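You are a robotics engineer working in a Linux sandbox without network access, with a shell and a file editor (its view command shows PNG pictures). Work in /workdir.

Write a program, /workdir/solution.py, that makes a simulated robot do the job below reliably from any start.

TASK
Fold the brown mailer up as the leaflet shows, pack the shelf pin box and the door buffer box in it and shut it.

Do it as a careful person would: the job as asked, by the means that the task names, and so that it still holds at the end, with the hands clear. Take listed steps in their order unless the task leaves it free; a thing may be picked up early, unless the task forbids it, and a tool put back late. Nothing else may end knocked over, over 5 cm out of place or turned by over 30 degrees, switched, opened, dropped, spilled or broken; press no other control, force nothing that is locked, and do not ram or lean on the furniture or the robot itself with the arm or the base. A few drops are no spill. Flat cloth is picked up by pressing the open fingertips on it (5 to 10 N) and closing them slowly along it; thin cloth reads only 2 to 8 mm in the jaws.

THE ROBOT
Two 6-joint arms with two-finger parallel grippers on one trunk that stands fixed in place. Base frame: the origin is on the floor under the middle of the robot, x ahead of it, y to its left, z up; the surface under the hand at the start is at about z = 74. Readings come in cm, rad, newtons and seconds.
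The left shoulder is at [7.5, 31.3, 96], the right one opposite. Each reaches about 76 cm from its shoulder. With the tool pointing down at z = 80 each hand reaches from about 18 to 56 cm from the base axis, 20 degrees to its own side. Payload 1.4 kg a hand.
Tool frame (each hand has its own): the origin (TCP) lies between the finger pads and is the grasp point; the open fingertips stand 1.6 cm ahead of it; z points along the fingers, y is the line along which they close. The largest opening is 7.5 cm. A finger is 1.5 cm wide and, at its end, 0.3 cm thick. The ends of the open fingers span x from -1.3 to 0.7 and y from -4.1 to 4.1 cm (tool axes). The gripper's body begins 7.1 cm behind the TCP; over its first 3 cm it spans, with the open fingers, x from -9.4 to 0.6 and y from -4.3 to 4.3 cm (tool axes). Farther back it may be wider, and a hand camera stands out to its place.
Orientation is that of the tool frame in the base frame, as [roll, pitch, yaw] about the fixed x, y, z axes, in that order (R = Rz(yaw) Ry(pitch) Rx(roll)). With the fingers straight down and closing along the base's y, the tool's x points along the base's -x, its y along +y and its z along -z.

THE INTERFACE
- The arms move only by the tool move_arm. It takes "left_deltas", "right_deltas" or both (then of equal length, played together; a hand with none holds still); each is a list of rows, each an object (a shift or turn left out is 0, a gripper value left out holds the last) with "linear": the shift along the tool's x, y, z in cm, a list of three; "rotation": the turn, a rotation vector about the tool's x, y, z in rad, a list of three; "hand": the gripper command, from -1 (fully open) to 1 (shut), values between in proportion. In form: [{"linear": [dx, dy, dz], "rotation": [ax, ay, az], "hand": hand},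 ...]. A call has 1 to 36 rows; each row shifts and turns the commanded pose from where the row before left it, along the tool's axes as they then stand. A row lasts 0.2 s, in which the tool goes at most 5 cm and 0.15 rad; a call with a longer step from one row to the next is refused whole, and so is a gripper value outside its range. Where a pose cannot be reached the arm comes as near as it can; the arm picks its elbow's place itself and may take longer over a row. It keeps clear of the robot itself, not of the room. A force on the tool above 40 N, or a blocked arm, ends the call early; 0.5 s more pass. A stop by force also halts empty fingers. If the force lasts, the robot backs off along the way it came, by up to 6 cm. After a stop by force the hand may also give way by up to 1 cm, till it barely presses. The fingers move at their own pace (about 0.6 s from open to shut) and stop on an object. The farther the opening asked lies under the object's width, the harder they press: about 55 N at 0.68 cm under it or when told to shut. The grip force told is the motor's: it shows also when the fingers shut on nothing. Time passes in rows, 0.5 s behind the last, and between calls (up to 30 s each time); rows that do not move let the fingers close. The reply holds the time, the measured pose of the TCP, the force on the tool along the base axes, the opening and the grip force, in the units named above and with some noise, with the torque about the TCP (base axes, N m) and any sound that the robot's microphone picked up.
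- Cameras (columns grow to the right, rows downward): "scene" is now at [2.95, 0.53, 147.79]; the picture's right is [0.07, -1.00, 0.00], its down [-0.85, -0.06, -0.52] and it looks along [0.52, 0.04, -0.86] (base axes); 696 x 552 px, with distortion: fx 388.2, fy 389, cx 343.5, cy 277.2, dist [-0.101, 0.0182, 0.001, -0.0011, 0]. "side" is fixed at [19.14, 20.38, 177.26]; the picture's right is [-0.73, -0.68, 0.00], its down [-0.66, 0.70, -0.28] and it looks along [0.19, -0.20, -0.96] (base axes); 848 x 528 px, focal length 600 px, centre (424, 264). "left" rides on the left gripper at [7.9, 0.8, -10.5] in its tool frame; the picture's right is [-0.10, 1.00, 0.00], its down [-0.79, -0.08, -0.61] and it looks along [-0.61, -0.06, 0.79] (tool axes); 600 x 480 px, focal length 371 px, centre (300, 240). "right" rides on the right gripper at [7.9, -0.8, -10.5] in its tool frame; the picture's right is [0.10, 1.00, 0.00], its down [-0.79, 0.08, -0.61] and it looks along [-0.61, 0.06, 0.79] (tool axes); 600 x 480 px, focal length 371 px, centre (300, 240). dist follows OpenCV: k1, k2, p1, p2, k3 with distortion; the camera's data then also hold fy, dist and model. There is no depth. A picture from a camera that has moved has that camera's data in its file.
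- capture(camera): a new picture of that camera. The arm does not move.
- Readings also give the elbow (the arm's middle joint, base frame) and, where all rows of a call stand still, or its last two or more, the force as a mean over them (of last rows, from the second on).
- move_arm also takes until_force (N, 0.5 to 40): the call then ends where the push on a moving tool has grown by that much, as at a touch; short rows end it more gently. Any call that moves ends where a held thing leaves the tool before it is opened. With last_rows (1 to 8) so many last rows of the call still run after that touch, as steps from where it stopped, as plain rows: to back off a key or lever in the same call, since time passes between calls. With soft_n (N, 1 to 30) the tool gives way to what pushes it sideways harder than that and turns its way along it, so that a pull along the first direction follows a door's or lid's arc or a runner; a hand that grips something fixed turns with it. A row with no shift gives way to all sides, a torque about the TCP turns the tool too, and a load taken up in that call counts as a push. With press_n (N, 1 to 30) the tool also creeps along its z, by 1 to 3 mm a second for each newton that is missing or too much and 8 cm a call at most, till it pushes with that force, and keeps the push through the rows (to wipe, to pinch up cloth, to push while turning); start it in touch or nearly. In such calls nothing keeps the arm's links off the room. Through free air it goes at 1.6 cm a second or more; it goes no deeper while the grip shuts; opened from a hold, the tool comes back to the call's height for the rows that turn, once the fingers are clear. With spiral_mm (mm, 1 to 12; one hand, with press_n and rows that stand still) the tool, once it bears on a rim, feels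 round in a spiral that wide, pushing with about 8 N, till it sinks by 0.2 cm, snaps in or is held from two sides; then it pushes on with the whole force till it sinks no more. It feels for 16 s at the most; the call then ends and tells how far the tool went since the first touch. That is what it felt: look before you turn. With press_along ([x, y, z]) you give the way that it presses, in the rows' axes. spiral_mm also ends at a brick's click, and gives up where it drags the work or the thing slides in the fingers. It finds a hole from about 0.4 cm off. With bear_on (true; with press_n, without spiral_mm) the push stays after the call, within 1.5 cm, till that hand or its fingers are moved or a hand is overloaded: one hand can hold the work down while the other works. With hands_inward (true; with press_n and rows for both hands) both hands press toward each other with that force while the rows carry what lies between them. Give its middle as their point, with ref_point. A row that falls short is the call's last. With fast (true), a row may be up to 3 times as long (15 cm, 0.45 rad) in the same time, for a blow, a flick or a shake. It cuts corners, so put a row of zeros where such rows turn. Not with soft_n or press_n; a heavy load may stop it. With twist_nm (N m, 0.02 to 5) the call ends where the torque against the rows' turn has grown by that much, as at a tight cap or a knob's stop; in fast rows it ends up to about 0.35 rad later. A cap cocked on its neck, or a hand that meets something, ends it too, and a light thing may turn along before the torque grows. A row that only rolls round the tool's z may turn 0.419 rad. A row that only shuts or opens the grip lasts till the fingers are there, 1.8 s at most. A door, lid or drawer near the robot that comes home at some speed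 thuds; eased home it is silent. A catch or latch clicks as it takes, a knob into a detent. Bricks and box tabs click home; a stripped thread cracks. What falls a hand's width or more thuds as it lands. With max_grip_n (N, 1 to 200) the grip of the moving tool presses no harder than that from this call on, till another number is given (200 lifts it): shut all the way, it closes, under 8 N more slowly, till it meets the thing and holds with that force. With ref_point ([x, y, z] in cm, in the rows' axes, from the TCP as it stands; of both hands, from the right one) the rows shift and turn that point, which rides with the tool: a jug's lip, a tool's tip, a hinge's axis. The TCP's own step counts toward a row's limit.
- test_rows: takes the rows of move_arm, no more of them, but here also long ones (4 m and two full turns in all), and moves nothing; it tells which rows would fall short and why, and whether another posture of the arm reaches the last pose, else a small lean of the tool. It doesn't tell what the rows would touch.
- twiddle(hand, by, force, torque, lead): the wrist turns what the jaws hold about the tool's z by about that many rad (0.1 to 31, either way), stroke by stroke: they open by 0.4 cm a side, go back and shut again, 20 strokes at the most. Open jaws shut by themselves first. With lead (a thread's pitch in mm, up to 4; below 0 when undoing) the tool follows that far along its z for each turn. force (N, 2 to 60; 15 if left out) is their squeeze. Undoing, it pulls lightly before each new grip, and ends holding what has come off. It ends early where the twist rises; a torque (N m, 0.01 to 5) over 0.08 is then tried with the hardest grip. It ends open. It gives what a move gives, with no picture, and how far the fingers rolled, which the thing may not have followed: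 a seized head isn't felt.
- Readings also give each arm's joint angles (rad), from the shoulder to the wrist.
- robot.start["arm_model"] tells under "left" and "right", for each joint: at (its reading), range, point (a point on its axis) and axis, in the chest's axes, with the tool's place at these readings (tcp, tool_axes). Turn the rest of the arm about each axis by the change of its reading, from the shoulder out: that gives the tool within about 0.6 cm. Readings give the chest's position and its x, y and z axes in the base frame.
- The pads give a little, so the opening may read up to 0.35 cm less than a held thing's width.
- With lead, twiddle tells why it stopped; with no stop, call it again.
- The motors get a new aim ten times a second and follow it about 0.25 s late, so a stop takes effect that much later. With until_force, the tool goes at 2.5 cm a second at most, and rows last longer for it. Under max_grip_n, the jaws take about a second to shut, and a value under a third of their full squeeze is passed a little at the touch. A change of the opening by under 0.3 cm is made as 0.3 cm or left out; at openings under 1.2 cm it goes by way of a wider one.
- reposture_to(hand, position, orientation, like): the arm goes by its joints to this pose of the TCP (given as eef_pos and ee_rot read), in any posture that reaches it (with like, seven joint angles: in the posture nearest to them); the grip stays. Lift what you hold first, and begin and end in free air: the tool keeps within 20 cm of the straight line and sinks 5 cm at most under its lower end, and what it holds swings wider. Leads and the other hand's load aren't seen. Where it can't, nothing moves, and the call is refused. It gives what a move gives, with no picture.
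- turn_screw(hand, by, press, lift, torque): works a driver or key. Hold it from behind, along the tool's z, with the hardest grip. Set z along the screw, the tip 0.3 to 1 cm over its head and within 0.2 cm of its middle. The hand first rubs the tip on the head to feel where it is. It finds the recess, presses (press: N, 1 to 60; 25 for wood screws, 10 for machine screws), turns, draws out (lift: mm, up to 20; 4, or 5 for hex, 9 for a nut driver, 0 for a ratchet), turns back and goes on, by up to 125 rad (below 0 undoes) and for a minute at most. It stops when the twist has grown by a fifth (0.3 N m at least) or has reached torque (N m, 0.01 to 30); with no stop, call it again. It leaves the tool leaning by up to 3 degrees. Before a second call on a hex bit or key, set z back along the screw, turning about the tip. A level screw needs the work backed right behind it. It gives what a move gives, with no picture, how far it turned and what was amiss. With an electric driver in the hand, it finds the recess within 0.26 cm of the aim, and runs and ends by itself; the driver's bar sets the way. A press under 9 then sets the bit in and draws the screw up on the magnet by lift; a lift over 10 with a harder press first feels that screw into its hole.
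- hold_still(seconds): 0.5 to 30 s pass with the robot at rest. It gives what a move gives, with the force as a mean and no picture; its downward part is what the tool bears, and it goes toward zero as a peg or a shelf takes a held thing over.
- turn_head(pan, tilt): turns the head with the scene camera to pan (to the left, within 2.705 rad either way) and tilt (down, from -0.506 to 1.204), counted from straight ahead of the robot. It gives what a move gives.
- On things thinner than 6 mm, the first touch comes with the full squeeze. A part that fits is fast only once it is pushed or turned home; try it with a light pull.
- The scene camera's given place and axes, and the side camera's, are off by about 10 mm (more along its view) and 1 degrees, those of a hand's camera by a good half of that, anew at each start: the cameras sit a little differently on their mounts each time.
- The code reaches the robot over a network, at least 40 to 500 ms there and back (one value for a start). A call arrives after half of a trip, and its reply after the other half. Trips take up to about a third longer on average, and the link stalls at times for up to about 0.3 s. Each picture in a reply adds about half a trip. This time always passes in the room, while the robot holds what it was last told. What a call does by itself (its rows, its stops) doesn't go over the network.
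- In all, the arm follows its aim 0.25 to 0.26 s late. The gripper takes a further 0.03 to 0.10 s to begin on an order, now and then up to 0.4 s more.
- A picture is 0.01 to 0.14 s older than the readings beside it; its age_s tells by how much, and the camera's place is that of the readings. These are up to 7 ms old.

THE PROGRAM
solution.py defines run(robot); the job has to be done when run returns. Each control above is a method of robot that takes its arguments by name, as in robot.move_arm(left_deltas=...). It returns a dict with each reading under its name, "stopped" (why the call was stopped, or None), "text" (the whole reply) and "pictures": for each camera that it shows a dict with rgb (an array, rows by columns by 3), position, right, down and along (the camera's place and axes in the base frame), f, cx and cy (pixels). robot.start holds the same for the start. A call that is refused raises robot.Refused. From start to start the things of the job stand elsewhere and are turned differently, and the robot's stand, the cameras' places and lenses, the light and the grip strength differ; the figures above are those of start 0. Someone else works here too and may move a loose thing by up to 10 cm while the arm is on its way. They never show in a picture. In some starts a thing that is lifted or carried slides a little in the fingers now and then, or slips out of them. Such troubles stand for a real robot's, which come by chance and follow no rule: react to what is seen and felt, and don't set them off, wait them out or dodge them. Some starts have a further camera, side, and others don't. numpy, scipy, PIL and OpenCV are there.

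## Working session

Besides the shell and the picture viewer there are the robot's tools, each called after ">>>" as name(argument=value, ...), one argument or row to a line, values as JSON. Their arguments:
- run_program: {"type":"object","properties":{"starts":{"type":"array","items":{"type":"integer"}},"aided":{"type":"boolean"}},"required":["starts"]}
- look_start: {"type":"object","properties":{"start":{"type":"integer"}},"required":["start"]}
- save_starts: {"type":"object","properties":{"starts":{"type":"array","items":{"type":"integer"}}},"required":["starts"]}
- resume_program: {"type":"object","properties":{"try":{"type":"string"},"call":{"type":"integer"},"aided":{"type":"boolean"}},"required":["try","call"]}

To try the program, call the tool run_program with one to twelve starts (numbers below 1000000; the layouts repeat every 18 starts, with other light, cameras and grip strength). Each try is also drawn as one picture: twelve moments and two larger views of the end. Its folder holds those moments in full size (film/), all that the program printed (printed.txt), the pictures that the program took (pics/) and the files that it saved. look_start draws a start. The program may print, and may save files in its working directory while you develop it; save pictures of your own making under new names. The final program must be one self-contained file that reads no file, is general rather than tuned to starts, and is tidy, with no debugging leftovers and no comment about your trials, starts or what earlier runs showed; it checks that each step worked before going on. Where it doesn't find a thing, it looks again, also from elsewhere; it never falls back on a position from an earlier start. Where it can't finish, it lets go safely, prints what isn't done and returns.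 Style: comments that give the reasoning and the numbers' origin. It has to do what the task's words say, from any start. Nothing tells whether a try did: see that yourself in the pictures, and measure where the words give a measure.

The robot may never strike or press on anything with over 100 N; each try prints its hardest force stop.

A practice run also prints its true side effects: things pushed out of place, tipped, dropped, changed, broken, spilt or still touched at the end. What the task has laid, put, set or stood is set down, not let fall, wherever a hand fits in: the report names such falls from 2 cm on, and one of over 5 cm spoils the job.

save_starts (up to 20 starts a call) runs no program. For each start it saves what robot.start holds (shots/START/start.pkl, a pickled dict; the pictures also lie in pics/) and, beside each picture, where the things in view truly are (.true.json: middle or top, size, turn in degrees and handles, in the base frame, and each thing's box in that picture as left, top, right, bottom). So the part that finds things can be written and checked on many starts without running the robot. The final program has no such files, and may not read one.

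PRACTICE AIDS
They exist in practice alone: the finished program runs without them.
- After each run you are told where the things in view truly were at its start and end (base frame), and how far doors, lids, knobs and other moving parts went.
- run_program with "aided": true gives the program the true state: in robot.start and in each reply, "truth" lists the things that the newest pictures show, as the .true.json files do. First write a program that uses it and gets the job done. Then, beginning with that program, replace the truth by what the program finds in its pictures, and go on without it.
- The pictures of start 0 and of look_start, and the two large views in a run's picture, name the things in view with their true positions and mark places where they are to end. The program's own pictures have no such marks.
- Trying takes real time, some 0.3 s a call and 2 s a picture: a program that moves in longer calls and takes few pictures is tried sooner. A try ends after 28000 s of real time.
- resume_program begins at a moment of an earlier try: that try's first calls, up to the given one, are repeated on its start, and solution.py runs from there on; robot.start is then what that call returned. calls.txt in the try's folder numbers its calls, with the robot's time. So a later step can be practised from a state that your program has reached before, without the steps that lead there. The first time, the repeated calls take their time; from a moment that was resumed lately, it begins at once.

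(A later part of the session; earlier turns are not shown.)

```bash
cd /workdir && cat src/c3_walls.py src/c4_sides.py
```

```text
# ---------------------------------------------------------------- back wall and front wall
# A crease is elastic for some 13 degrees and then yields under a steady moment. Let go, it
# keeps a good half of its greatest bend, and some more if it was held there for a while.
# So each fold is taken far past its place.

# Moment under which a crease gives way, N cm; about 2 for each cm of its length.
YIELD = {"wall": 42, "side": 26, "ear": 11}
FOLDED = {"back": 8, "lid": 8}      # how unsure these creases are while the lid leans back


def flat_x(job):
    """Where the blank lies for the back wall: the wing within reach, the base clear of the deck."""
    return np.clip(job.far_limit - TUCK_Y - TUCK, 27, 29.7)


def box_x(job):
    """Where the rest is done: the front wall's edge clear of the deck, the leaning lid clear of the leaflet."""
    return np.clip(job.far_limit - 20, 40.2, 40.7)


def by_one_finger(job, hand, point, lean, gap, push, which, forward=0):
    """A pose from the end of its inner finger (which = 1) or outer finger (-1), with the jaws across the mailer."""
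    outward = vec(SIGN[hand] * cos(lean), 0, -sin(lean))
    return job.pose(point + which * outward * (gap + FINGER) / 2, leaning(hand, lean, forward), -ALONG_Y, gap, push)


def curl_wing(job, y, squeeze):
    """Gives the right wing a first bend. One fingertip stands beside its crease, and the hand rolls
    about it while the other pad has the wing's edge by friction alone. Tells whether that held."""
    rig, inset, shut = job.rig, (OPEN - WING) / 2, WING - 0.7
    pivot = vec(WING_X - inset - FINGER, y, CARD)

    def rolled(lean, width, gap, down, up):
        normal = vec(-sin(lean), 0, cos(lean))
        lever = vec(cos(lean), 0, sin(lean)) * (width / 2 + FINGER)
        return job.pose(pivot + lever, sin(19) * ALONG_Y - cos(19) * normal, -ALONG_Y, gap,
                        normal * up - UP * down, np.cross(lever, normal * up + UP * down))

    level = -np.degrees(CARD / OPEN)
    pivot[2] += job.press({"right": rolled(level, OPEN, OPEN, 0, 0)}, 10)["right"]
    rig.move("right", rolled(level, OPEN, OPEN, 25, -4))
    # The outer finger slides up to the edge only while it bears lightly on the table, so it is relieved by degrees.
    rig.move("right", *[rolled(lean, OPEN - inset, shut, 25, up) for lean, up in np.linspace((level, -4), (1, 5), 22)],
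             max_grip_n=squeeze)
    width = rig.opening("right")
    rig.move("right", rolled(10, width, shut, 25, 5), step=0.7)
    held = rig.opening("right") > shut + 0.3
    if held:
        with suppress(Stopped):
            rig.move("right", rolled(28, width, shut, 25, 5), step=0.9)
    free = rig.goal["right"].eased().but(gap=OPEN)
    rig.move("right", free.shifted(0.5 * UP), free.shifted(4 * UP), max_grip_n=FULL_GRIP)
    return held


def scoop_wing(job):
    """The lower finger slides over the table, under the bent wing, and raises it into the jaws."""
    rig = job.rig

    def at(x, z, push=(0, 0, 0), gap=5):
        return by_one_finger(job, "right", vec(WING_X + x, 20.5, z), 55, gap, push, -1)

    rig.move("right", at(WING + 2, 3), step=1.5)
    rig.move("right", at(WING + 1.6, 0.2), at(WING + 1.6, 0.2, (0, 0, -3)), step=0.5)
    rig.move("right", at(WING + 0.6, 0.2, (-2, 0, -3)), at(WING - 1.2, 0.2, (-3, 0, -2)), at(2.7, 1.7, (-1, 0, 3)), step=0.35)
    job.shut_on_card("right", at(2.7, 1.7, gap=0), 20)


def on_wing(job, back, lid, wing, slant, moments=(0, 0), gap=0):
    """The right hand on the right wing, putting these moments on the back wall's and the lid's crease."""
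    pose = job.pose((12.9, 20.5, CARD / 2), (-cos(slant), -sin(slant), 0), -ALONG_Y, gap,
                    panel="right wing", back=back, lid=lid, **{"right wing": wing})
    levers = job.local(pose.tip)[1:] - [(HALF_Y, 0), (HALF_Y + WALL * cos(back), WALL * sin(back))]
    # Least effort, with 10 N cm of twist counted as 1 N.
    along, up, twist = np.linalg.lstsq(np.c_[-levers[:, 1], levers[:, 0], [10, 10]], vec(*moments), rcond=None)[0]
    rot = turn(UP, job.shape["yaw"])
    return pose.but(push=rot @ vec(0, along, up), twist=rot @ vec(10 * twist, 0, 0))


def take_wing(job):
    """Gets the right wing between the pads, whether it lies flat or stands in the air."""
    if "back" in job.shape:
        angles = job.shape["back"], job.shape["lid"], job.shape["right wing"]
        job.pinch("right", on_wing(job, *angles, 0, gap=6), 20, 5)
        return
    if not any(curl_wing(job, y, squeeze) for y, squeeze in ((20, 13), (21, 16), (19.5, 11))):
        raise Trouble("the wing's edge slips off the pad")
    scoop_wing(job)


def back_wall_stands(job):
    job.look([{"back": back, "lid": lid} for back, lid in ((72, -40), (45, -20), (40, 0), (20, 0), (0, 0))], **FOLDED)
    return job.shape["back"] > 52 and job.shape["lid"] < -25


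def fold_back_wall(job):
    """The wall is too low to take hold of, so the lid is its handle, and gets bent backward for that."""
    rig = job.rig
    if "back" in job.shape:
        if back_wall_stands(job):
            return
        put_mailer(job, flat_x(job), **FOLDED)
    else:
        put_mailer(job, flat_x(job))
    job.press({"left": job.pose((-5, -2.2, CARD), leaning("left", 11), -ALONG_X)}, 22)
    held = rig.pose("left").tip
    take_wing(job)
    if job.shape.get("lid", 0) > -20:
        job.shape.update({"back": 30, "lid": 0, "right wing": 15})
        rig.move("right", *[on_wing(job, *a) for a in (
            (15, 5, 40, 5, (40, 20)), (45, 6, 40, 15, (42, 20)), (82, 6, 30, 22, (42, 20)), (50, 3, 35, 25, (5, 0)))], step=1)
        job.still_holds("right")
        # Lid and wall now stand in one line, and only a twist of the hand can break that backward.
        rig.move("right", *[on_wing(job, *a) for a in (
            (48, -10, 35, 25, (0, -35)), (52, -28, 35, 25, (5, -40)), (75, -38, 25, 28, (30, -40)))], step=1, max_grip_n=FULL_GRIP)
    job.shape.update(back=65, lid=-40)
    rig.move("right", on_wing(job, 100, -48, 15, 33, (42, -40)), on_wing(job, 135, -70, 10, 42, (45, -40)),
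             on_wing(job, 144, -77, 10, 44, (55, -40)), step=1, max_grip_n=FULL_GRIP)
    rig.wait(20)
    rig.move("right", on_wing(job, 120, -62, 18, 35, (20, -20)), on_wing(job, 88, -42, 35, 24), step=1)
    job.still_holds("right")
    # Both hands take the mailer away from the deck. The holder's tip tells where it has got to.
    onward = vec(box_x(job) - job.shape["x"], 0, 0)
    eased = rig.goal["left"].but(push=(0, 0, -9))
    rig.move("left", eased)
    rig.move_together({"right": [rig.goal["right"], *[rig.goal["right"].shifted(onward)] * 2],
                       "left": [eased.but(push=(5, 0, -9)), eased.shifted(onward).but(push=(5, 0, -9)), eased.shifted(onward)]}, step=0.8)
    job.shape = changed(job.shape, ("x", "y"), rig.pose("left").tip - held)
    job.shape.update({"left back ear": -10, "right back ear": -10})
    job.lift_off("left")
    crease_front_wall(job)
    if not back_wall_stands(job):
        raise Trouble("the back wall sprang back")


def crease_front_wall(job):
    """With the front wall held down and the base raised by the wing, that crease gets a first bend."""
    rig = job.rig
    job.press({"left": job.pose((-6, -8.8, CARD), leaning("left", 20, 6), -ALONG_X)}, 24)
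    held, (rot, shift) = rig.goal["right"].eased(), placements(job.shape)["base"]
    axis, pivot = rot[:, 0], shift - HALF_Y * rot[:, 1]

    def raised(angle, moment):
        lever = turn(axis, angle) @ (held.tip - pivot)
        onward = np.cross(axis, lever)
        return held.but(tip=pivot + lever, rot=turn(axis, angle) @ held.rot, push=moment * onward / (onward @ onward))

    rig.move("right", *[raised(angle, YIELD["wall"]) for angle in (2, 10, 20, 30, 42)], step=1, max_grip_n=FULL_GRIP)
    rig.wait(5)
    rig.move("right", raised(25, 20), raised(10, 0), raised(0, 0), step=1.5)
    free = held.but(gap=4)
    rig.move("right", free, free, free, job.shifted(free, 4, -2.5, 2))
    job.lift_off("left")
    job.shape.update({"front": 12, "right wing": 18})


def on_front_wall(job, angle, moment=YIELD["wall"], clear=0):
    """The right hand's closed fingers behind the front wall, 1.5 cm from its edge."""
    along, normal, crease = vec(0, -cos(angle), sin(angle)), vec(0, sin(angle), cos(angle)), vec(4, -HALF_Y, CARD / 2)
    if angle <= 90:
        edge = crease + WALL * along
        tip = edge - vec(0, 0.65 + clear, min(np.interp(angle, [20, 70], [2.2, 1.6]), edge[2] - 0.2))
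        # While the wall lies low only friction lifts it, which takes a push toward the crease.
        push = moment / WALL * (normal - along * np.interp(angle, [20, 60], [1.05, 0]))
    else:
        tip = crease + (WALL - 1.5) * along - normal * CARD / 2 - 0.5 * sin(angle) * ALONG_Y
        push = moment / (WALL - 1.5) * normal
    fingers = leaning("right", np.interp(angle, [20, 90], [10, 36]), np.interp(angle, [20, 60], [5, 0]))
    return job.pose(tip, fingers, ALONG_X, push=push)


def sweep_front_wall(job, farthest):
    rig = job.rig
    job.press({"left": job.pose((-3.5, 2.2, CARD), leaning("left", 37), -ALONG_X)}, 26)
    holding, angle = rig.goal["left"], job.shape["front"]

    def sweep(poses, step):
        """The holder pushes against the sweeping hand, so that the table needn't."""
        rig.move_together({"right": poses, "left": [holding.but(push=holding.push - pose.push * [1, 1, 0]) for pose in poses]}, step=step)

    start = on_front_wall(job, angle, 0, 1.5)
    rig.travel(right=start.shifted(9 * UP))
    rig.move("right", start, on_front_wall(job, angle, 0, 0.3), step=1.5)
    if angle < 25:
        # The fingers roll up toward the edge as it rises, so they back off once and go in deeper.
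        sweep([on_front_wall(job, a) for a in np.linspace(angle, 70, 8)], 0.5)
        sweep([on_front_wall(job, *a) for a in ((55, 20), (35, 0), (20, 0, 1.2), (20, 0, 0.3))], 1)
        angle = 20
    sweep([on_front_wall(job, a) for a in np.linspace(angle, farthest - 7, 12)] + [on_front_wall(job, farthest, 60)], 0.5)
    if rig.lag("right") < 2:
        rig.wait(30)
        sweep([on_front_wall(job, *a) for a in ((130, 30), (110, 20), (90, 10), (65, 0))], 2.5)
    job.lift_off("right")
    rig.move("right", job.shifted(rig.goal["right"], 7, 0, 0))
    job.lift_off("left")


def fold_front_wall(job):
    """The wall has to end upright within some degrees, else the sides jam on its ears."""
    for farthest in (142, 146, 152, 158):
        put_mailer(job, box_x(job), 1.1, **FOLDED)
        if job.shape.get("front", 0) < 6:
            take_wing(job)
            crease_front_wall(job)
            job.look(**FOLDED)
        sweep_front_wall(job, farthest)
        job.shape.update({"left front ear": -10, "right front ear": -10})
        job.inspect("right", 11, 15, [{"front": angle} for angle in (86, 70, 45, 25, 5)])
        if job.shape["front"] > 83.5:
            return
    raise Trouble("the front wall springs back")


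# ---------------------------------------------------------------- ears and sides

EAR_IN = 75     # an ear that sticks out farther than this holds its side down


def sweep_ear(job, hand, wall):
    """Sweeps an ear round with the closed fingers."""
    rig, s, t, ear = job.rig, SIGN[hand], 1 if wall == "back" else -1, f"{hand} {wall} ear"

    def at(angle, moment=YIELD["ear"]):
        # Pushed hard high up, an ear would tip its wall inward and dig into the side panel. So at the front the
        # tip begins low and leads the way; at the back, where the lid's wing allows no such lean, it begins far out.
        # At a lean of 43 degrees the fingers' slanting edge stands upright, like a rod.
        first, last = ((4.2, 1.3, 39, 15), (4.2, 3.5, 43, 0)) if wall == "front" else ((5.2, 2.6, 47, 2), (4.2, 3.5, 43, 6))
        radius, height, lean, forward = (np.interp(angle, [50, 110], ends) for ends in zip(first, last))
        rot, shift = job.frame(ear, **{ear: angle})
        tip = rot @ vec(s * (EAR_X + radius), t * (HALF_Y + height), -0.6) + shift
        return job.pose(tip, leaning(hand, lean, forward), s * ALONG_X, push=rot[:, 2] * moment / radius)

    rot, shift = job.frame(ear, **{ear: min(job.shape[ear], 0)})
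    behind = np.max(t * (SLABS[ear] @ rot.T + shift)[:, 1]) + 1.9
    start = job.shifted(at(0, 0), 0, t * behind - job.local(at(0).tip)[1], 0)
    beside = job.shifted(start, s * (EAR_X + EAR + 3) - job.local(start.tip)[0], 0, 0)
    rig.travel(**{hand: job.shifted(beside, 0, -3 * t, 8)})
    rig.move(hand, beside, start)
    # The ear keeps 0.6 of its bend, and its wall gives way by some degrees, the back wall most.
    rig.move(hand, *[at(angle) for angle in np.linspace(0, 164 if wall == "back" else 155, 11)], step=0.6)
    if rig.lag(hand) > 3:
        rig.move(hand, start, beside)
        raise Trouble(f"the {ear} doesn't give way")
    rig.wait(10)
    rig.move(hand, *[at(angle, 0) for angle in (130, 110, 90, 65)], step=1)
    rig.move(hand, job.shifted(rig.goal[hand], 2 * s, 0, 0), job.shifted(rig.goal[hand], 3 * s, 0, 6))
    job.shape[ear] = 90


def fold_ears(job, hand):
    holder, ears = OTHER[hand], [f"{hand} {wall} ear" for wall in ("back", "front")]
    put_mailer(job, box_x(job), 1.6, **FOLDED)
    job.press({holder: job.pose((SIGN[holder] * 3, -2.5, CARD), leaning(holder, 12, 8), -ALONG_Y)}, 22)
    for wall in ("back", "front"):
        if job.shape[f"{hand} {wall} ear"] < EAR_IN:
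            sweep_ear(job, hand, wall)
    job.lift_off(holder)
    job.look(**FOLDED)
    likely = (90, 90), (90, 40), (90, 0), (40, 90), (0, 90), (40, 40), (0, 0)
    job.inspect(hand, 11, 15, [{"front": job.shape["front"] - 4, **dict(zip(ears, angles))} for angles in likely])
    if min(job.shape[ear] for ear in ears) < EAR_IN:
        raise Trouble(f"an ear on the {hand} sprang back")


def right_front_wall(job):
    """Folding the ears has pushed the wall out by some ten degrees, and its crease's friction keeps it there."""
    job.look(**FOLDED)
    hold_by_front(job, "right")
    job.rig.move("right", *[on_front(job, "right", front=angle).but(push=-12 * UP) for angle in (98, 98, 98, 88)], step=0.6)
    job.let_go("right", 4)
    job.inspect("right", 11, 15, [{"front": angle} for angle in (86, 72)])
    if job.shape["front"] < 81:
        raise Trouble("the front wall leans outward, and the sides would jam on its ears")


def hold_by_ear(job, hand):
    """Pinches a folded back ear, stands the back wall upright by it and bears down."""
    s, ear = SIGN[hand], f"{hand} back ear"

    # The wrist doesn't reach far enough to follow a wall that has sagged.
    forward = turn(ALONG_X, max(85 - job.shape["back"], 0))

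    def at(gap):
        pose = job.pose((s * (EAR_X + 3.8), HALF_Y + 3.2, CARD / 2), (-s * sin(25), -cos(25), 0), s * ALONG_X, gap, panel=ear)
        rot = turn(UP, job.shape["yaw"])
        return pose.but(rot=rot @ forward @ rot.T @ pose.rot)

    job.pinch(hand, at(4.5), FULL_GRIP, 9)
    job.shape.update({"back": 90, ear: 86})
    job.rig.move(hand, at(0).but(push=-3 * UP), at(0).but(push=-12 * UP), step=0.6)


def astride_side(job, hand, gap, lean=0, inward=0.4, height=3.6):
    return job.pose((SIGN[hand] * (HALF_X - inward), 0.5, height), leaning(hand, lean, 15), -ALONG_Y, gap)


def hold_by_side(job, hand):
    """Grips a finished side and bears down."""
    job.pinch(hand, astride_side(job, hand, 4), 25, 9)
    job.rig.move(hand, job.rig.goal[hand].but(push=-12 * UP))


def side_creases(hand, *angles):
    return dict(zip((f"{hand} outer", f"{hand} rim", f"{hand} inner"), angles))


def raise_side(job, hand):
    """Gets a finger under the edge of the side's three panels and stands them up."""
    rig, s, holder = job.rig, SIGN[hand], OTHER[hand]

    def under(angle, clear=0):
        lean, gap = np.interp(angle, [15, 75], [45, 0]), np.interp(angle, [45, 75], [0, 5.5])
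        along, normal = vec(s * cos(angle), 0, sin(angle)), vec(-s * sin(angle), 0, cos(angle))
        edge = vec(s * (HALF_X + clear), 0.5, CARD / 2) + (SIDE_X - HALF_X) * along
        point = edge + 2.6 * leaning(hand, lean) + 0.6 * vec(s * cos(lean), 0, -sin(lean))
        push = (normal - along * cos(angle)) * (clear == 0) * YIELD["side"] / (SIDE_X - HALF_X)
        return by_one_finger(job, hand, point, lean, gap, push, 1, 15)

    # The holder tips the box, so that the panel's edge leaves the table.
    held, (rot, shift) = rig.goal[holder], placements(job.shape)["base"]
    pivot, tilt = rot @ vec(-s * HALF_X, 0, 0) + shift, turn(rot[:, 1], -s * 8)
    tipped = Pose(pivot + tilt @ (held.tip - pivot), tilt @ held.rot, held.gap, -4 * UP, -s * 30 * rot[:, 1])
    rig.move(holder, tipped, step=0.6)
    rig.travel(**{hand: under(13, 4).shifted(7 * UP)})
    rig.move(hand, under(13, 4), under(13, 0.5), step=1.2)
    rig.move_together({holder: [held], hand: [under(20)]}, step=0.5)
    rig.move(hand, *[under(angle) for angle in (30, 45, 60, 75, 90)], step=0.8)


def curl_side(job, hand):
    """The inner finger takes the inner wall over the ears and down, till the jaws are astride the side."""
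    rig, s, radius = job.rig, SIGN[hand], 4.0

    def over(bend):
        rim = min(0.6 * bend, 90)
        rot, shift = job.frame(f"{hand} inner", **side_creases(hand, 90, rim, bend - rim))
        point = rot @ vec(s * (INNER_X + radius), 0.5, -FINGER / 2) + shift
        gap = np.clip(HALF_X - s * point[0] + np.interp(bend, [95, 115], [1.2, 0]), 0.8, 5.5)
        push = rot[:, 2] * YIELD["side"] / radius
        if bend > 90:       # from here on the jaws do the sideways part
            push = vec(-s, 0, push[2] * (bend < 140))
        return by_one_finger(job, hand, point, 0, gap if bend > 60 else 5.5, push, 1, 15)

    def beside(outer, lean, gap, down=0):
        normal = vec(-s * sin(outer), 0, cos(outer))
        point = vec(s * (HALF_X + 4.5 * cos(outer)), 0.5, 4.5 * sin(outer)) - FINGER * normal
        return by_one_finger(job, hand, point, lean, gap, 4 * normal - down * UP, -1, 25)

    if job.shape[f"{hand} rim"] < 30:
        raise_side(job, hand)
        way = [over(bend) for bend in (20, 40, 60, 75, 90, 105)]
    else:
        # A side that has sprung back keeps its curl. The outer finger stands it up, and the hand rolls over it.
        way = [beside(*a) for a in ((35, 55, OPEN), (65, 55, OPEN), (90, 55, OPEN), (90, 30, 6, 3), (90, 15, 5, 5))]
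        rig.travel(**{hand: job.shifted(way[0].eased(), 6 * s, 0, 7)})
        rig.move(hand, job.shifted(way[0].eased(), 6 * s, 0, 0))
    rig.move(hand, *way, *[over(bend) for bend in (120, 135, 150)], step=0.5, max_grip_n=FULL_GRIP)


def snap_tabs(job, hand):
    """Squeezes the inner wall home. Rolling the hand lets it ride up, so that its two tabs pass
    over the base; then the pads wipe it down, and the tabs drop into their slots."""
    rig, clicks = job.rig, job.rig.clicks

    def at(*args):
        return astride_side(job, hand, *args)

    rig.move(hand, at(2.0, 0, 1.0), *[at(0, 2, 0.8)] * 4, step=0.3, max_grip_n=FULL_GRIP)
    if rig.opening(hand) < 0.6:
        raise Trouble(f"the {hand} side is not between the fingers")
    rig.move(hand, *[at(0, 9, 0.5)] * 4, at(0), at(0), step=0.5)
    rig.move(hand, *[at(2.6)] * 4)
    high, low = at(0, -3, 0.4, 3.0), at(0, -3, 0.4, 2.2)
    for lean in (6, 9, 6, 12, 9):
        if rig.clicks >= clicks + 2:
            break
        rig.move(hand, at(2.6, lean, 0.4, 3.0))
        rig.move(hand, *[at(0, lean, 0.4, 3.0)] * 6, max_grip_n=25)
        rig.move(hand, *[at(0, a, 0.4, 3.0) for a in (0, 0, -6, -6, -3)], step=0.5)
        rig.move(hand, *[high] * 4, max_grip_n=12)
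        with suppress(Stopped):
            rig.move(hand, high.but(push=-15 * UP), *[low.but(push=-20 * UP)] * 5, step=0.15)
        rig.move(hand, low, *[low.but(gap=2.6)] * 3, at(2.6), max_grip_n=FULL_GRIP)
    if rig.clicks == clicks:
        raise Trouble(f"the {hand} side's tabs didn't click home")


def fold_side(job, hand):
    """Folds one side up, over the ears and down inside, while the other hand has the box in its grip."""
    holder, outer = OTHER[hand], f"{hand} outer"
    if outer in job.shape:
        likely = (0, 0, 0), (4, 25, 0), (25, 0, 0), (48, 5, 5), (52, 55, 45), (90, 80, 100)
        job.look([side_creases(hand, *angles) for angles in likely], **FOLDED)
        if job.shape[outer] < 10 < job.shape[f"{hand} rim"]:
            # The side has bent at its rim and not at its foot, so an ear holds it down.
            job.shape.update({f"{hand} back ear": EAR_IN - 1, f"{hand} front ear": EAR_IN - 1})
            fold_ears(job, hand)
            if f"{holder} outer" not in job.shape:
                right_front_wall(job)
    else:
        put_mailer(job, box_x(job), 2, **FOLDED)
        job.shape.update(side_creases(hand, 0, 0, 0))
    if f"{holder} outer" in job.shape:
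        hold_by_side(job, holder)
    else:
        hold_by_ear(job, holder)
    if job.shape[outer] < 80:
        curl_side(job, hand)
    else:
        job.rig.travel(**{hand: astride_side(job, hand, 5).back(9)})
        job.rig.move(hand, astride_side(job, hand, 5))
    snap_tabs(job, hand)
    job.shape.update(side_creases(hand, 90, 80, 100), front=90, back=90, **{f"{hand} back ear": 90, f"{hand} front ear": 90})
    job.let_go(hand)
    job.let_go(holder, 3, 5)
    job.lift_off(holder)


def seat_tabs(job):
    """A press on each rim takes the tabs all the way into their slots."""
    job.look(lid=8)
    for hand in HANDS:
        higher = job.press({hand: job.pose((SIGN[hand] * (HALF_X - 0.6), -1, WALL + CARD), -UP, SIGN[hand] * ALONG_X)}, 24)
        job.lift_off(hand)
        job.park()
        if abs(higher[hand]) > 1:
            raise Trouble(f"the {hand} rim is not at its height")
        job.shape.update(side_creases(hand, 90, 90, 90))
```

```bash
cd /workdir && cat src/c5_pack.py src/c6_lid.py src/d_run.py; awk 'length>125 {print FILENAME": "FNR": "length}' src/*.py
```

```text
# ---------------------------------------------------------------- packing

ITEM_GRIP = 10      # N; the boxes are light cartons
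SLOT = 4.0          # x of an item's middle: lying lengthwise, they leave 2 cm to the lid's wings and 3 between them


def half_extent(job, name, seen):
    return np.abs(turn(UP, seen.yaw - job.shape["yaw"])) @ ITEMS[name][0] / 2


def lies_clear(job, name, seen):
    """The wings' edges come down at x = 8.5 on either side, and the tuck's edge at y = -6."""
    (x, y, _), half = job.local(seen.top), half_extent(job, name, seen)
    return abs(x) + half[0] < 8.2 and y - half[1] > -5.7


def set_down(job, hand, pose):
    """Goes down toward the pose till the hand, or what it holds, rests on something."""
    with suppress(Stopped):
        job.rig.move(hand, pose, step=0.3, until_force=9)


def carry_in(job, name, seen, floor=TABLE):
    """Picks an item up from floor and sets it down in the box. It stays low but for the way over the side."""
    rig, hand, (_, width, height) = job.rig, job.hand_for[name], ITEMS[name][0]
    s = SIGN[hand]
    low = 0.55      # of the fingertips over what the item lies on
    lean = 12       # toward the camera, which keeps the fingers' broad side off the back wall

    def grasp(sighting):
        """Across the width. Of the two ways round, the one with the camera nearer the shoulder is in the wrist's range."""
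        x, y, _ = rig.arms[hand].points[0] - sighting.top
        home = np.degrees(np.arctan2(y, x))
        camera = turn(UP, home + wrap(sighting.yaw - home, 180))[:, 0]
        return Pose(sighting.top - (height - low) * UP, axes(-cos(lean) * UP - sin(lean) * camera, camera), OPEN)

    pose = hover(job, hand, name, seen, grasp, floor)
    rig.move(hand, pose.shifted(2.5 * UP))
    rig.move(hand, pose, step=0.25, until_force=13)
    if abs(rig.shut(hand, pose.but(gap=0), ITEM_GRIP) - width) > 0.6:
        raise Trouble(f"the fingers don't hold the {name} across its width")
    inside = job.pose((s * SLOT, 0.3, CARD + low), leaning(hand, 0, lean), -ALONG_Y)
    beside, over = job.shifted(inside, 16 * s, 0, 3), (WALL + 1.6) * UP
    try:
        rig.move(hand, pose.but(gap=0).shifted(3 * UP))
        rig.travel(**{hand: beside})
        rig.move(hand, job.shifted(inside, 13 * s, 0, 0).shifted(over), inside.shifted(over))
        rig.move(hand, inside.shifted(UP), step=1.5)
    except Trouble:
        if rig.opening(hand) > width - 0.6:
            set_down(job, hand, rig.goal[hand].but(gap=0).shifted((TABLE + low - rig.goal[hand].tip[2]) * UP))
        raise
    rig.move(hand, inside, inside.shifted(-0.1 * UP), step=0.3)
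    job.let_go(hand, width + 1.2, 11)


def ease_in(job, name, seen):
    """A fingertip on its top takes an item away from the walls, while the other hand holds the box."""
    x, y, _ = job.local(seen.top)
    hand = "right" if x > 0 else "left"

    def on_top(x, y):
        return job.pose((x, y, CARD + ITEMS[name][0][2]), leaning(hand, 8, 20), -ALONG_Y)

    begin, end = on_top(x, np.clip(y, -3, 3)), on_top(SIGN[hand] * min(abs(x), 6.6 - half_extent(job, name, seen)[0]), 0.5)
    hold_by_front(job, OTHER[hand])
    job.rig.travel(**{hand: begin.shifted(9 * UP)})
    set_down(job, hand, begin)
    slide(job, {hand: np.linspace(job.rig.pose(hand).tip, end.tip, 5)}, {hand: [end.rot] * 5}, 8)
    job.let_go(OTHER[hand])


def pack(job, name):
    put_mailer(job, box_x(job), 1.4, lid=8)
    view = job.rig.look("scene")
    for _ in range(4):
        seen = find_item(view, name, TABLE + CARD)
        # As the head sees them, items in the box lie within x = 8, and those on the table beyond 13.
        x, y, _ = np.abs(job.local(seen.top)) if seen else [np.inf] * 3
        if x > 12.7 or y > HALF_Y + 1.8:
            carry_in(job, name, put_aside(job, name, 22))
        elif x > 9:
            rim = TABLE + WALL + CARD
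            carry_in(job, name, find_item(view, name, rim) or seen, rim)
        elif not lies_clear(job, name, seen):
            ease_in(job, name, seen)
        else:
            return
        view = job.look(lid=8)
    raise Trouble(f"the {name} doesn't lie in its place in the mailer")


# ---------------------------------------------------------------- the lid

def crease_wing(job, hand):
    """Twists a wing up, then squeezes it nearly flat on the lid, from where it springs back to a right angle."""
    rig, s, wing = job.rig, SIGN[hand], f"{hand} wing"

    def fingers(lid):
        slant = np.interp(lid, [-45, -10, 20], [12, 27, 38])
        return -s * cos(slant), -sin(slant), 0

    def at(lid, angle, gap=0):
        return job.pose((s * 13.3, 21.3, CARD / 2), fingers(lid), -ALONG_Y, gap, panel=wing, lid=lid, **{wing: angle})

    def astride(x, front, rear):
        return job.pose((s * (WING_X + x), 21.0, (front + rear) / 2), fingers(0), -ALONG_Y, front - rear, panel="lid", lid=0)

    half_done = [{wing: 12}] + [{"lid": 0, wing: angle} for angle in (12, 58, 92)]
    put_mailer(job, box_x(job), 1.8, half_done if job.retrying else [{}], lid=8)
    lid, angle = job.shape["lid"], job.shape.get(wing, 0)
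    if angle > 85:
        return
    hold_by_front(job, OTHER[hand])
    job.pinch(hand, at(lid, angle, 5.5).but(rot=at(lid, max(angle, 30)).rot), 25, 5)
    # A lid that still leans back has to be bent past upright, to stand upright afterward.
    farthest = 24 if lid < -15 else 10
    rig.move(hand, *[at(*a) for a in (((lid + farthest) / 2, 30), (farthest, 35), (10, 60), (0, 90), (-8, 118), (0, 88), (0, 62))], step=1)
    job.let_go(hand, 3.5)
    job.shape.update({"lid": 0, wing: 58})
    # The front finger meets the wing well out from its crease; nearer in, it would drag the lid forward and slide off.
    rig.move(hand, astride(8, 3.2, -3.6))
    rig.move(hand, astride(4, 3.2, -3.6), astride(-0.7, 3.4, -3.0), step=0.7)
    rig.move(hand, astride(-1.5, 3.0, -0.2), astride(-3, 2.2, -0.2), step=0.5)
    rig.move(hand, *[astride(-3, 0.9, -0.1)] * 10)
    if rig.grip(hand) < 0.3:
        raise Trouble(f"the fingers don't feel the {wing}'s spring")
    rig.move(hand, astride(-3, 2.4, -0.6), astride(0, 3, -1), astride(7, 3, -1))
    job.shape[wing] = 92
    job.let_go(OTHER[hand])


def crease_tuck(job):
    """Bends the tuck only as far as it must go to get in, as its spring is what keeps the lid shut."""
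    rig = job.rig

    def at(lid, tuck, gap=0):
        return job.pose((6, 29.3, CARD / 2), (-sin(25), -cos(25), 0), ALONG_X, gap, panel="tuck", lid=lid, tuck=tuck)

    put_mailer(job, box_x(job), 2.2, [{"tuck": tuck} for tuck in ((0, 30, 55) if job.retrying else (0,))], lid=8)
    hold_by_front(job, "left")
    lid, tuck = job.shape["lid"], job.shape["tuck"]
    job.pinch("right", at(lid, tuck, 6).but(rot=at(max(lid, 15 - tuck), tuck).rot), 30, 5)
    rig.move("right", *[at(*a) for a in ((12, tuck), (5, max(tuck, 30)), (-25, 75), (-50, 115), (-20, 85), (8, 56))], step=1)
    job.still_holds("right")
    job.let_go("left")
    # The lid is left upright, ready to be pressed down.
    rig.move("right", at(25, 45), at(5, 56), step=1)
    job.let_go("right", 3.5, 5)
    job.shape.update(lid=2, tuck=55)


def lower_lid(job):
    """Bears down on the corner between lid and tuck. Pushed from behind, the light box would slide."""
    rig, half = job.rig, 1.7

    def at(lid):
        rot, shift = job.frame("lid", lid=lid)
        corner = rot @ vec(0, TUCK_Y, 0) + shift
        # One finger rests on the tuck at first, the other on the lid later on.
        forward = np.interp(lid, [0, 50], [18, 0])
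        slope = min(64 + lid - 90 - forward, 90 - lid + forward)
        return job.pose(corner - half * np.tan(np.radians(slope)) * UP, leaning("right", 20, forward), ALONG_X, 2 * half)

    first = max(job.shape["lid"], 5)
    rig.travel(right=at(first).shifted(4 * UP))
    rig.move("right", at(first), step=0.6)
    rig.move("right", *[at(lid) for lid in (10, 20, 30, 40, 50, 60, 70, 78, 85) if lid > first], step=0.5)
    rig.wait(20)
    rig.move("right", *[at(lid) for lid in (78, 70, 60, 50)], at(50).shifted(4 * UP), step=0.7)
    job.shape["lid"] = 52


def tuck_in(job):
    """One hand backs the box, and one fingertip of the other steers the tuck inside the front wall.

    The tip has to push toward the lid's hinge, and holds by friction only once the lid is down to 65
    degrees. From there it lets the lid rise again while it bends the tuck, whose edge would else meet the wall."""
    rig, depth, forward, gap = job.rig, 3.3, 18, 6

    def at(lid, tuck, rubbing=5):
        rot, shift = job.frame("tuck", lid=lid, tuck=tuck)
        tip = rot @ vec(0.6, TUCK_Y + depth, 0) + shift
        # A crease that has been bent before is elastic, with 0.4 to 0.5 N cm a degree, and rubs with 5 N cm.
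        moments = vec(0.5 * (lid - 52), 0.4 * (tuck - 55) + rubbing)
        levers = np.array([tip - vec(0, HALF_Y, WALL), depth * rot[:, 1]])
        push = np.linalg.solve(levers[:, :0:-1] * [-1, 1], moments)
        across = vec(0, cos(forward), sin(forward))
        return job.pose(tip + across * gap / 2, leaning("right", 28, forward), ALONG_X, gap, (0, *push))

    def steer(*poses):
        rig.move_together({"right": poses, "left": [stop.but(push=-pose.push * [1, 1, 0]) for pose in poses]}, step=0.3)

    stop = job.pose((0, HALF_Y + 0.55, 4.5), leaning("left", 51, -8), -ALONG_X)
    rig.travel(right=at(45, 55).eased().shifted(3 * UP))
    rig.move("right", *[at(lid, 55).eased() for lid in (45, 55, 64)], step=0.6)
    rig.travel(left=job.shifted(stop, -2, 1.2, 6))
    rig.move("left", job.shifted(stop, 0, 1.2, 0), stop, step=1.2)
    steer(*[at(*a) for a in ((64, 62), (63, 72), (57, 85), (52, 100), (52, 117), (61, 118), (69, 109, -3))])
    # The last bit ends just over the wall, so the tip's height is put right by the readings.
    high = rig.above_goal("right")
    steer(at(72, 105, -5).shifted(-high * UP))
    free = job.shifted(at(72, 101).eased(), 0, -1.2, 0.5 - high)
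    rig.move_together({"right": [free], "left": [job.shifted(stop, 0, 0.7, 0)]}, step=0.5)
    job.lift_off(*HANDS)
    job.shape.update(lid=73, tuck=102)


def inspect_lid(job):
    job.look()
    likely = (job.shape["lid"], job.shape["tuck"]), (0, 55), (25, 55), (52, 55), (72, 102), (90, 90)
    job.inspect("right", 17, 20, [{"lid": lid, "tuck": tuck} for lid, tuck in likely])
    return job.shape["lid"]


def shut_lid(job):
    """A lid whose tuck is outside springs back to about 52 degrees; with the tuck inside it stays where it was put."""
    if job.shape["lid"] < 40:
        put_mailer(job, box_x(job), 2.2, lid=8)
        lower_lid(job)
    if inspect_lid(job) < 40:
        raise Trouble("the lid stands up again")
    if job.shape["lid"] < 62:
        tuck_in(job)
        if inspect_lid(job) < 62:
            raise Trouble("the tuck didn't get inside the front wall")
    tip = job.pose((0, -4.5, WALL + 2 * CARD), leaning("right", 20), ALONG_X)
    job.rig.travel(right=tip.shifted(8 * UP))
    job.rig.move("right", tip, tip.but(push=-11 * UP), step=0.4)
    proud = job.rig.above_goal("right")
    job.lift_off("right")
    if proud > 0.6:
        raise Trouble("something under the lid keeps it up")
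    job.shape.update(lid=90, tuck=90)
    job.rig.wait(5)
    # For its last few degrees the lid is hidden behind the rim; the fingertip has felt those.
    if inspect_lid(job) < 80:
        raise Trouble("the lid doesn't stay down")
    job.park()


# ---------------------------------------------------------------- the job

STEPS = [
    ("find the blank", survey),
    ("move the two small boxes out of the way", make_room),
    ("fold up the back wall", fold_back_wall),
    ("fold up the front wall", fold_front_wall),
    *[(f"fold in the {hand} ears", partial(fold_ears, hand=hand)) for hand in HANDS[::-1]],
    ("set the front wall upright", right_front_wall),
    *[(f"fold the {hand} side over and click it home", partial(fold_side, hand=hand)) for hand in HANDS[::-1]],
    ("seat the tabs", seat_tabs),
    *[(f"pack the {name}", partial(pack, name=name)) for name in ITEMS],
    *[(f"fold in the lid's {hand} wing", partial(crease_wing, hand=hand)) for hand in HANDS],
    ("fold in the lid's tuck", crease_tuck),
    ("shut the lid", shut_lid),
]


def work(job, steps, tries=4):
    """Does the steps in order, each again if it ran into trouble. Returns those that are left undone."""
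    for number, (what, step) in enumerate(steps):
        for attempt in range(tries):
            job.retrying = attempt > 0
            try:
                step(job)
                break
            # A picture with nothing of use in it leaves empty arrays, and so ends in one of the last three.
            except (Trouble, job.rig.robot.Refused, ValueError, IndexError, cv2.error) as trouble:
                print(f"Trouble while trying to {what}: {trouble}")
                job.retreat()
        else:
            return [what for what, _ in steps[number:]]
    return []


def run(robot):
    undone = work(Job(Rig(robot)), STEPS)
    print("Not done: " + "; ".join(undone) if undone else "The mailer is folded, packed and shut.")
src/b3_rig.py: 171: 133
src/b4_find.py: 90: 126
src/b5_things.py: 42: 126
src/c1_job.py: 70: 130
src/c2_place.py: 47: 131
src/c2_place.py: 57: 129
src/c2_place.py: 64: 128
src/c2_place.py: 104: 128
src/c3_walls.py: 67: 126
src/c3_walls.py: 113: 126
src/c3_walls.py: 117: 131
src/c3_walls.py: 129: 138
src/c3_walls.py: 181: 138
src/c4_sides.py: 73: 126
src/c6_lid.py: 28: 139
```

```bash
cd /workdir && cat ed.py && awk 'length>120 {print FILENAME": "FNR": "length": "$0}' src/*.py
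```

```text
def sub(p,*pairs):
    p='/workdir/src/'+p; s=open(p).read()
    for a,b in zip(pairs[::2],pairs[1::2]):
        assert a in s,a
        s=s.replace(a,b)
    open(p,'w').write(s)
src/b3_rig.py: 171: 133:                 self.reading = self.robot.reposture_to(hand=hand, position=place.tolist(), like=self.reading[hand + "_joint angles"],
src/b4_find.py: 75: 122:     """Fits the flat blank's place and the head camera's error, which makes it look up to a twentieth too big or small."""
src/b4_find.py: 90: 126:         count, labels, stats, _ = cv2.connectedComponentsWithStats((patch < 0.72 * np.percentile(patch, 75)).astype(np.uint8))
src/b5_things.py: 42: 126:     patch = plane[found == strength.argmax()].mean(0) + np.stack(np.meshgrid(*[np.arange(-8, 8, 0.05)] * 2, [0]), -1)[:, :, 0]
src/c1_job.py: 70: 130:             fits = [refine_mailer([view], search_mailer(view, {**self.shape, **guess}, yaws, within), loose) for guess in guesses]
src/c2_place.py: 47: 131:     left, right = ((tips[..., 0] > 28) & (np.linalg.norm((tips - job.rig.arms[h].points[0])[..., :2], axis=2) < 46) for h in HANDS)
src/c2_place.py: 48: 124:     usable = np.cumprod(left[:, :, None] & right[:, None, :] & (tips[:, :, None, 1] - tips[:, None, :, 1] > 12.5), 0).sum(0)
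src/c2_place.py: 57: 129:     slide(job, {hand: way + higher[hand] * UP for hand, way in ways.items()}, {hand: [rots[hand]] * count for hand in HANDS}, 11)
src/c2_place.py: 64: 128:     return job.pose((s * 6.5, -HALF_Y - 3.85, CARD / 2), (-s * sin(38), cos(38), 0), s * ALONG_X, gap, panel="front", **creases)
src/c2_place.py: 104: 128:         rig.travel(**{hand: Pose((x, -SIGN[hand] * side, 100), axes(vec(0.3 * (x > 40), 0, -1), vec(0, -SIGN[hand], 0)), OPEN)})
src/c2_place.py: 135: 121:         fingers = sin(lean) * unit(out) + sin(sideways) * np.cross(UP, unit(out)) - cos(lean) * UP - 0.2 * near * ALONG_X
src/c3_walls.py: 67: 126:     rig.move("right", at(WING + 0.6, 0.2, (-2, 0, -3)), at(WING - 1.2, 0.2, (-3, 0, -2)), at(2.7, 1.7, (-1, 0, 3)), step=0.35)
src/c3_walls.py: 113: 126:             (15, 5, 40, 5, (40, 20)), (45, 6, 40, 15, (42, 20)), (82, 6, 30, 22, (42, 20)), (50, 3, 35, 25, (5, 0)))], step=1)
src/c3_walls.py: 117: 131:             (48, -10, 35, 25, (0, -35)), (52, -28, 35, 25, (5, -40)), (75, -38, 25, 28, (30, -40)))], step=1, max_grip_n=FULL_GRIP)
src/c3_walls.py: 129: 138:                        "left": [eased.but(push=(5, 0, -9)), eased.shifted(onward).but(push=(5, 0, -9)), eased.shifted(onward)]}, step=0.8)
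src/c3_walls.py: 181: 138:         rig.move_together({"right": poses, "left": [holding.but(push=holding.push - pose.push * [1, 1, 0]) for pose in poses]}, step=step)
src/c3_walls.py: 191: 122:     sweep([on_front_wall(job, a) for a in np.linspace(angle, farthest - 7, 12)] + [on_front_wall(job, farthest, 60)], 0.5)
src/c4_sides.py: 16: 124:         first, last = ((4.2, 1.3, 39, 15), (4.2, 3.5, 43, 0)) if wall == "front" else ((5.2, 2.6, 47, 2), (4.2, 3.5, 43, 6))
src/c4_sides.py: 58: 124:     job.rig.move("right", *[on_front(job, "right", front=angle).but(push=-12 * UP) for angle in (98, 98, 98, 88)], step=0.6)
src/c4_sides.py: 73: 126:         pose = job.pose((s * (EAR_X + 3.8), HALF_Y + 3.2, CARD / 2), (-s * sin(25), -cos(25), 0), s * ALONG_X, gap, panel=ear)
src/c4_sides.py: 202: 125:     job.shape.update(side_creases(hand, 90, 80, 100), front=90, back=90, **{f"{hand} back ear": 90, f"{hand} front ear": 90})
src/c4_sides.py: 212: 123:         higher = job.press({hand: job.pose((SIGN[hand] * (HALF_X - 0.6), -1, WALL + CARD), -UP, SIGN[hand] * ALONG_X)}, 24)
src/c5_pack.py: 33: 123:         """Across the width. Of the two ways round, the one with the camera nearer the shoulder is in the wrist's range."""
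src/c5_pack.py: 67: 123:     begin, end = on_top(x, np.clip(y, -3, 3)), on_top(SIGN[hand] * min(abs(x), 6.6 - half_extent(job, name, seen)[0]), 0.5)
src/c6_lid.py: 17: 125:         return job.pose((s * (WING_X + x), 21.0, (front + rear) / 2), fingers(0), -ALONG_Y, front - rear, panel="lid", lid=0)
src/c6_lid.py: 28: 139:     rig.move(hand, *[at(*a) for a in (((lid + farthest) / 2, 30), (farthest, 35), (10, 60), (0, 90), (-8, 118), (0, 88), (0, 62))], step=1)
src/c6_lid.py: 54: 125:     rig.move("right", *[at(*a) for a in ((12, tuck), (5, max(tuck, 30)), (-25, 75), (-50, 115), (-20, 85), (8, 56))], step=1)
src/c6_lid.py: 73: 121:         return job.pose(corner - half * np.tan(np.radians(slope)) * UP, leaning("right", 20, forward), ALONG_X, 2 * half)
```

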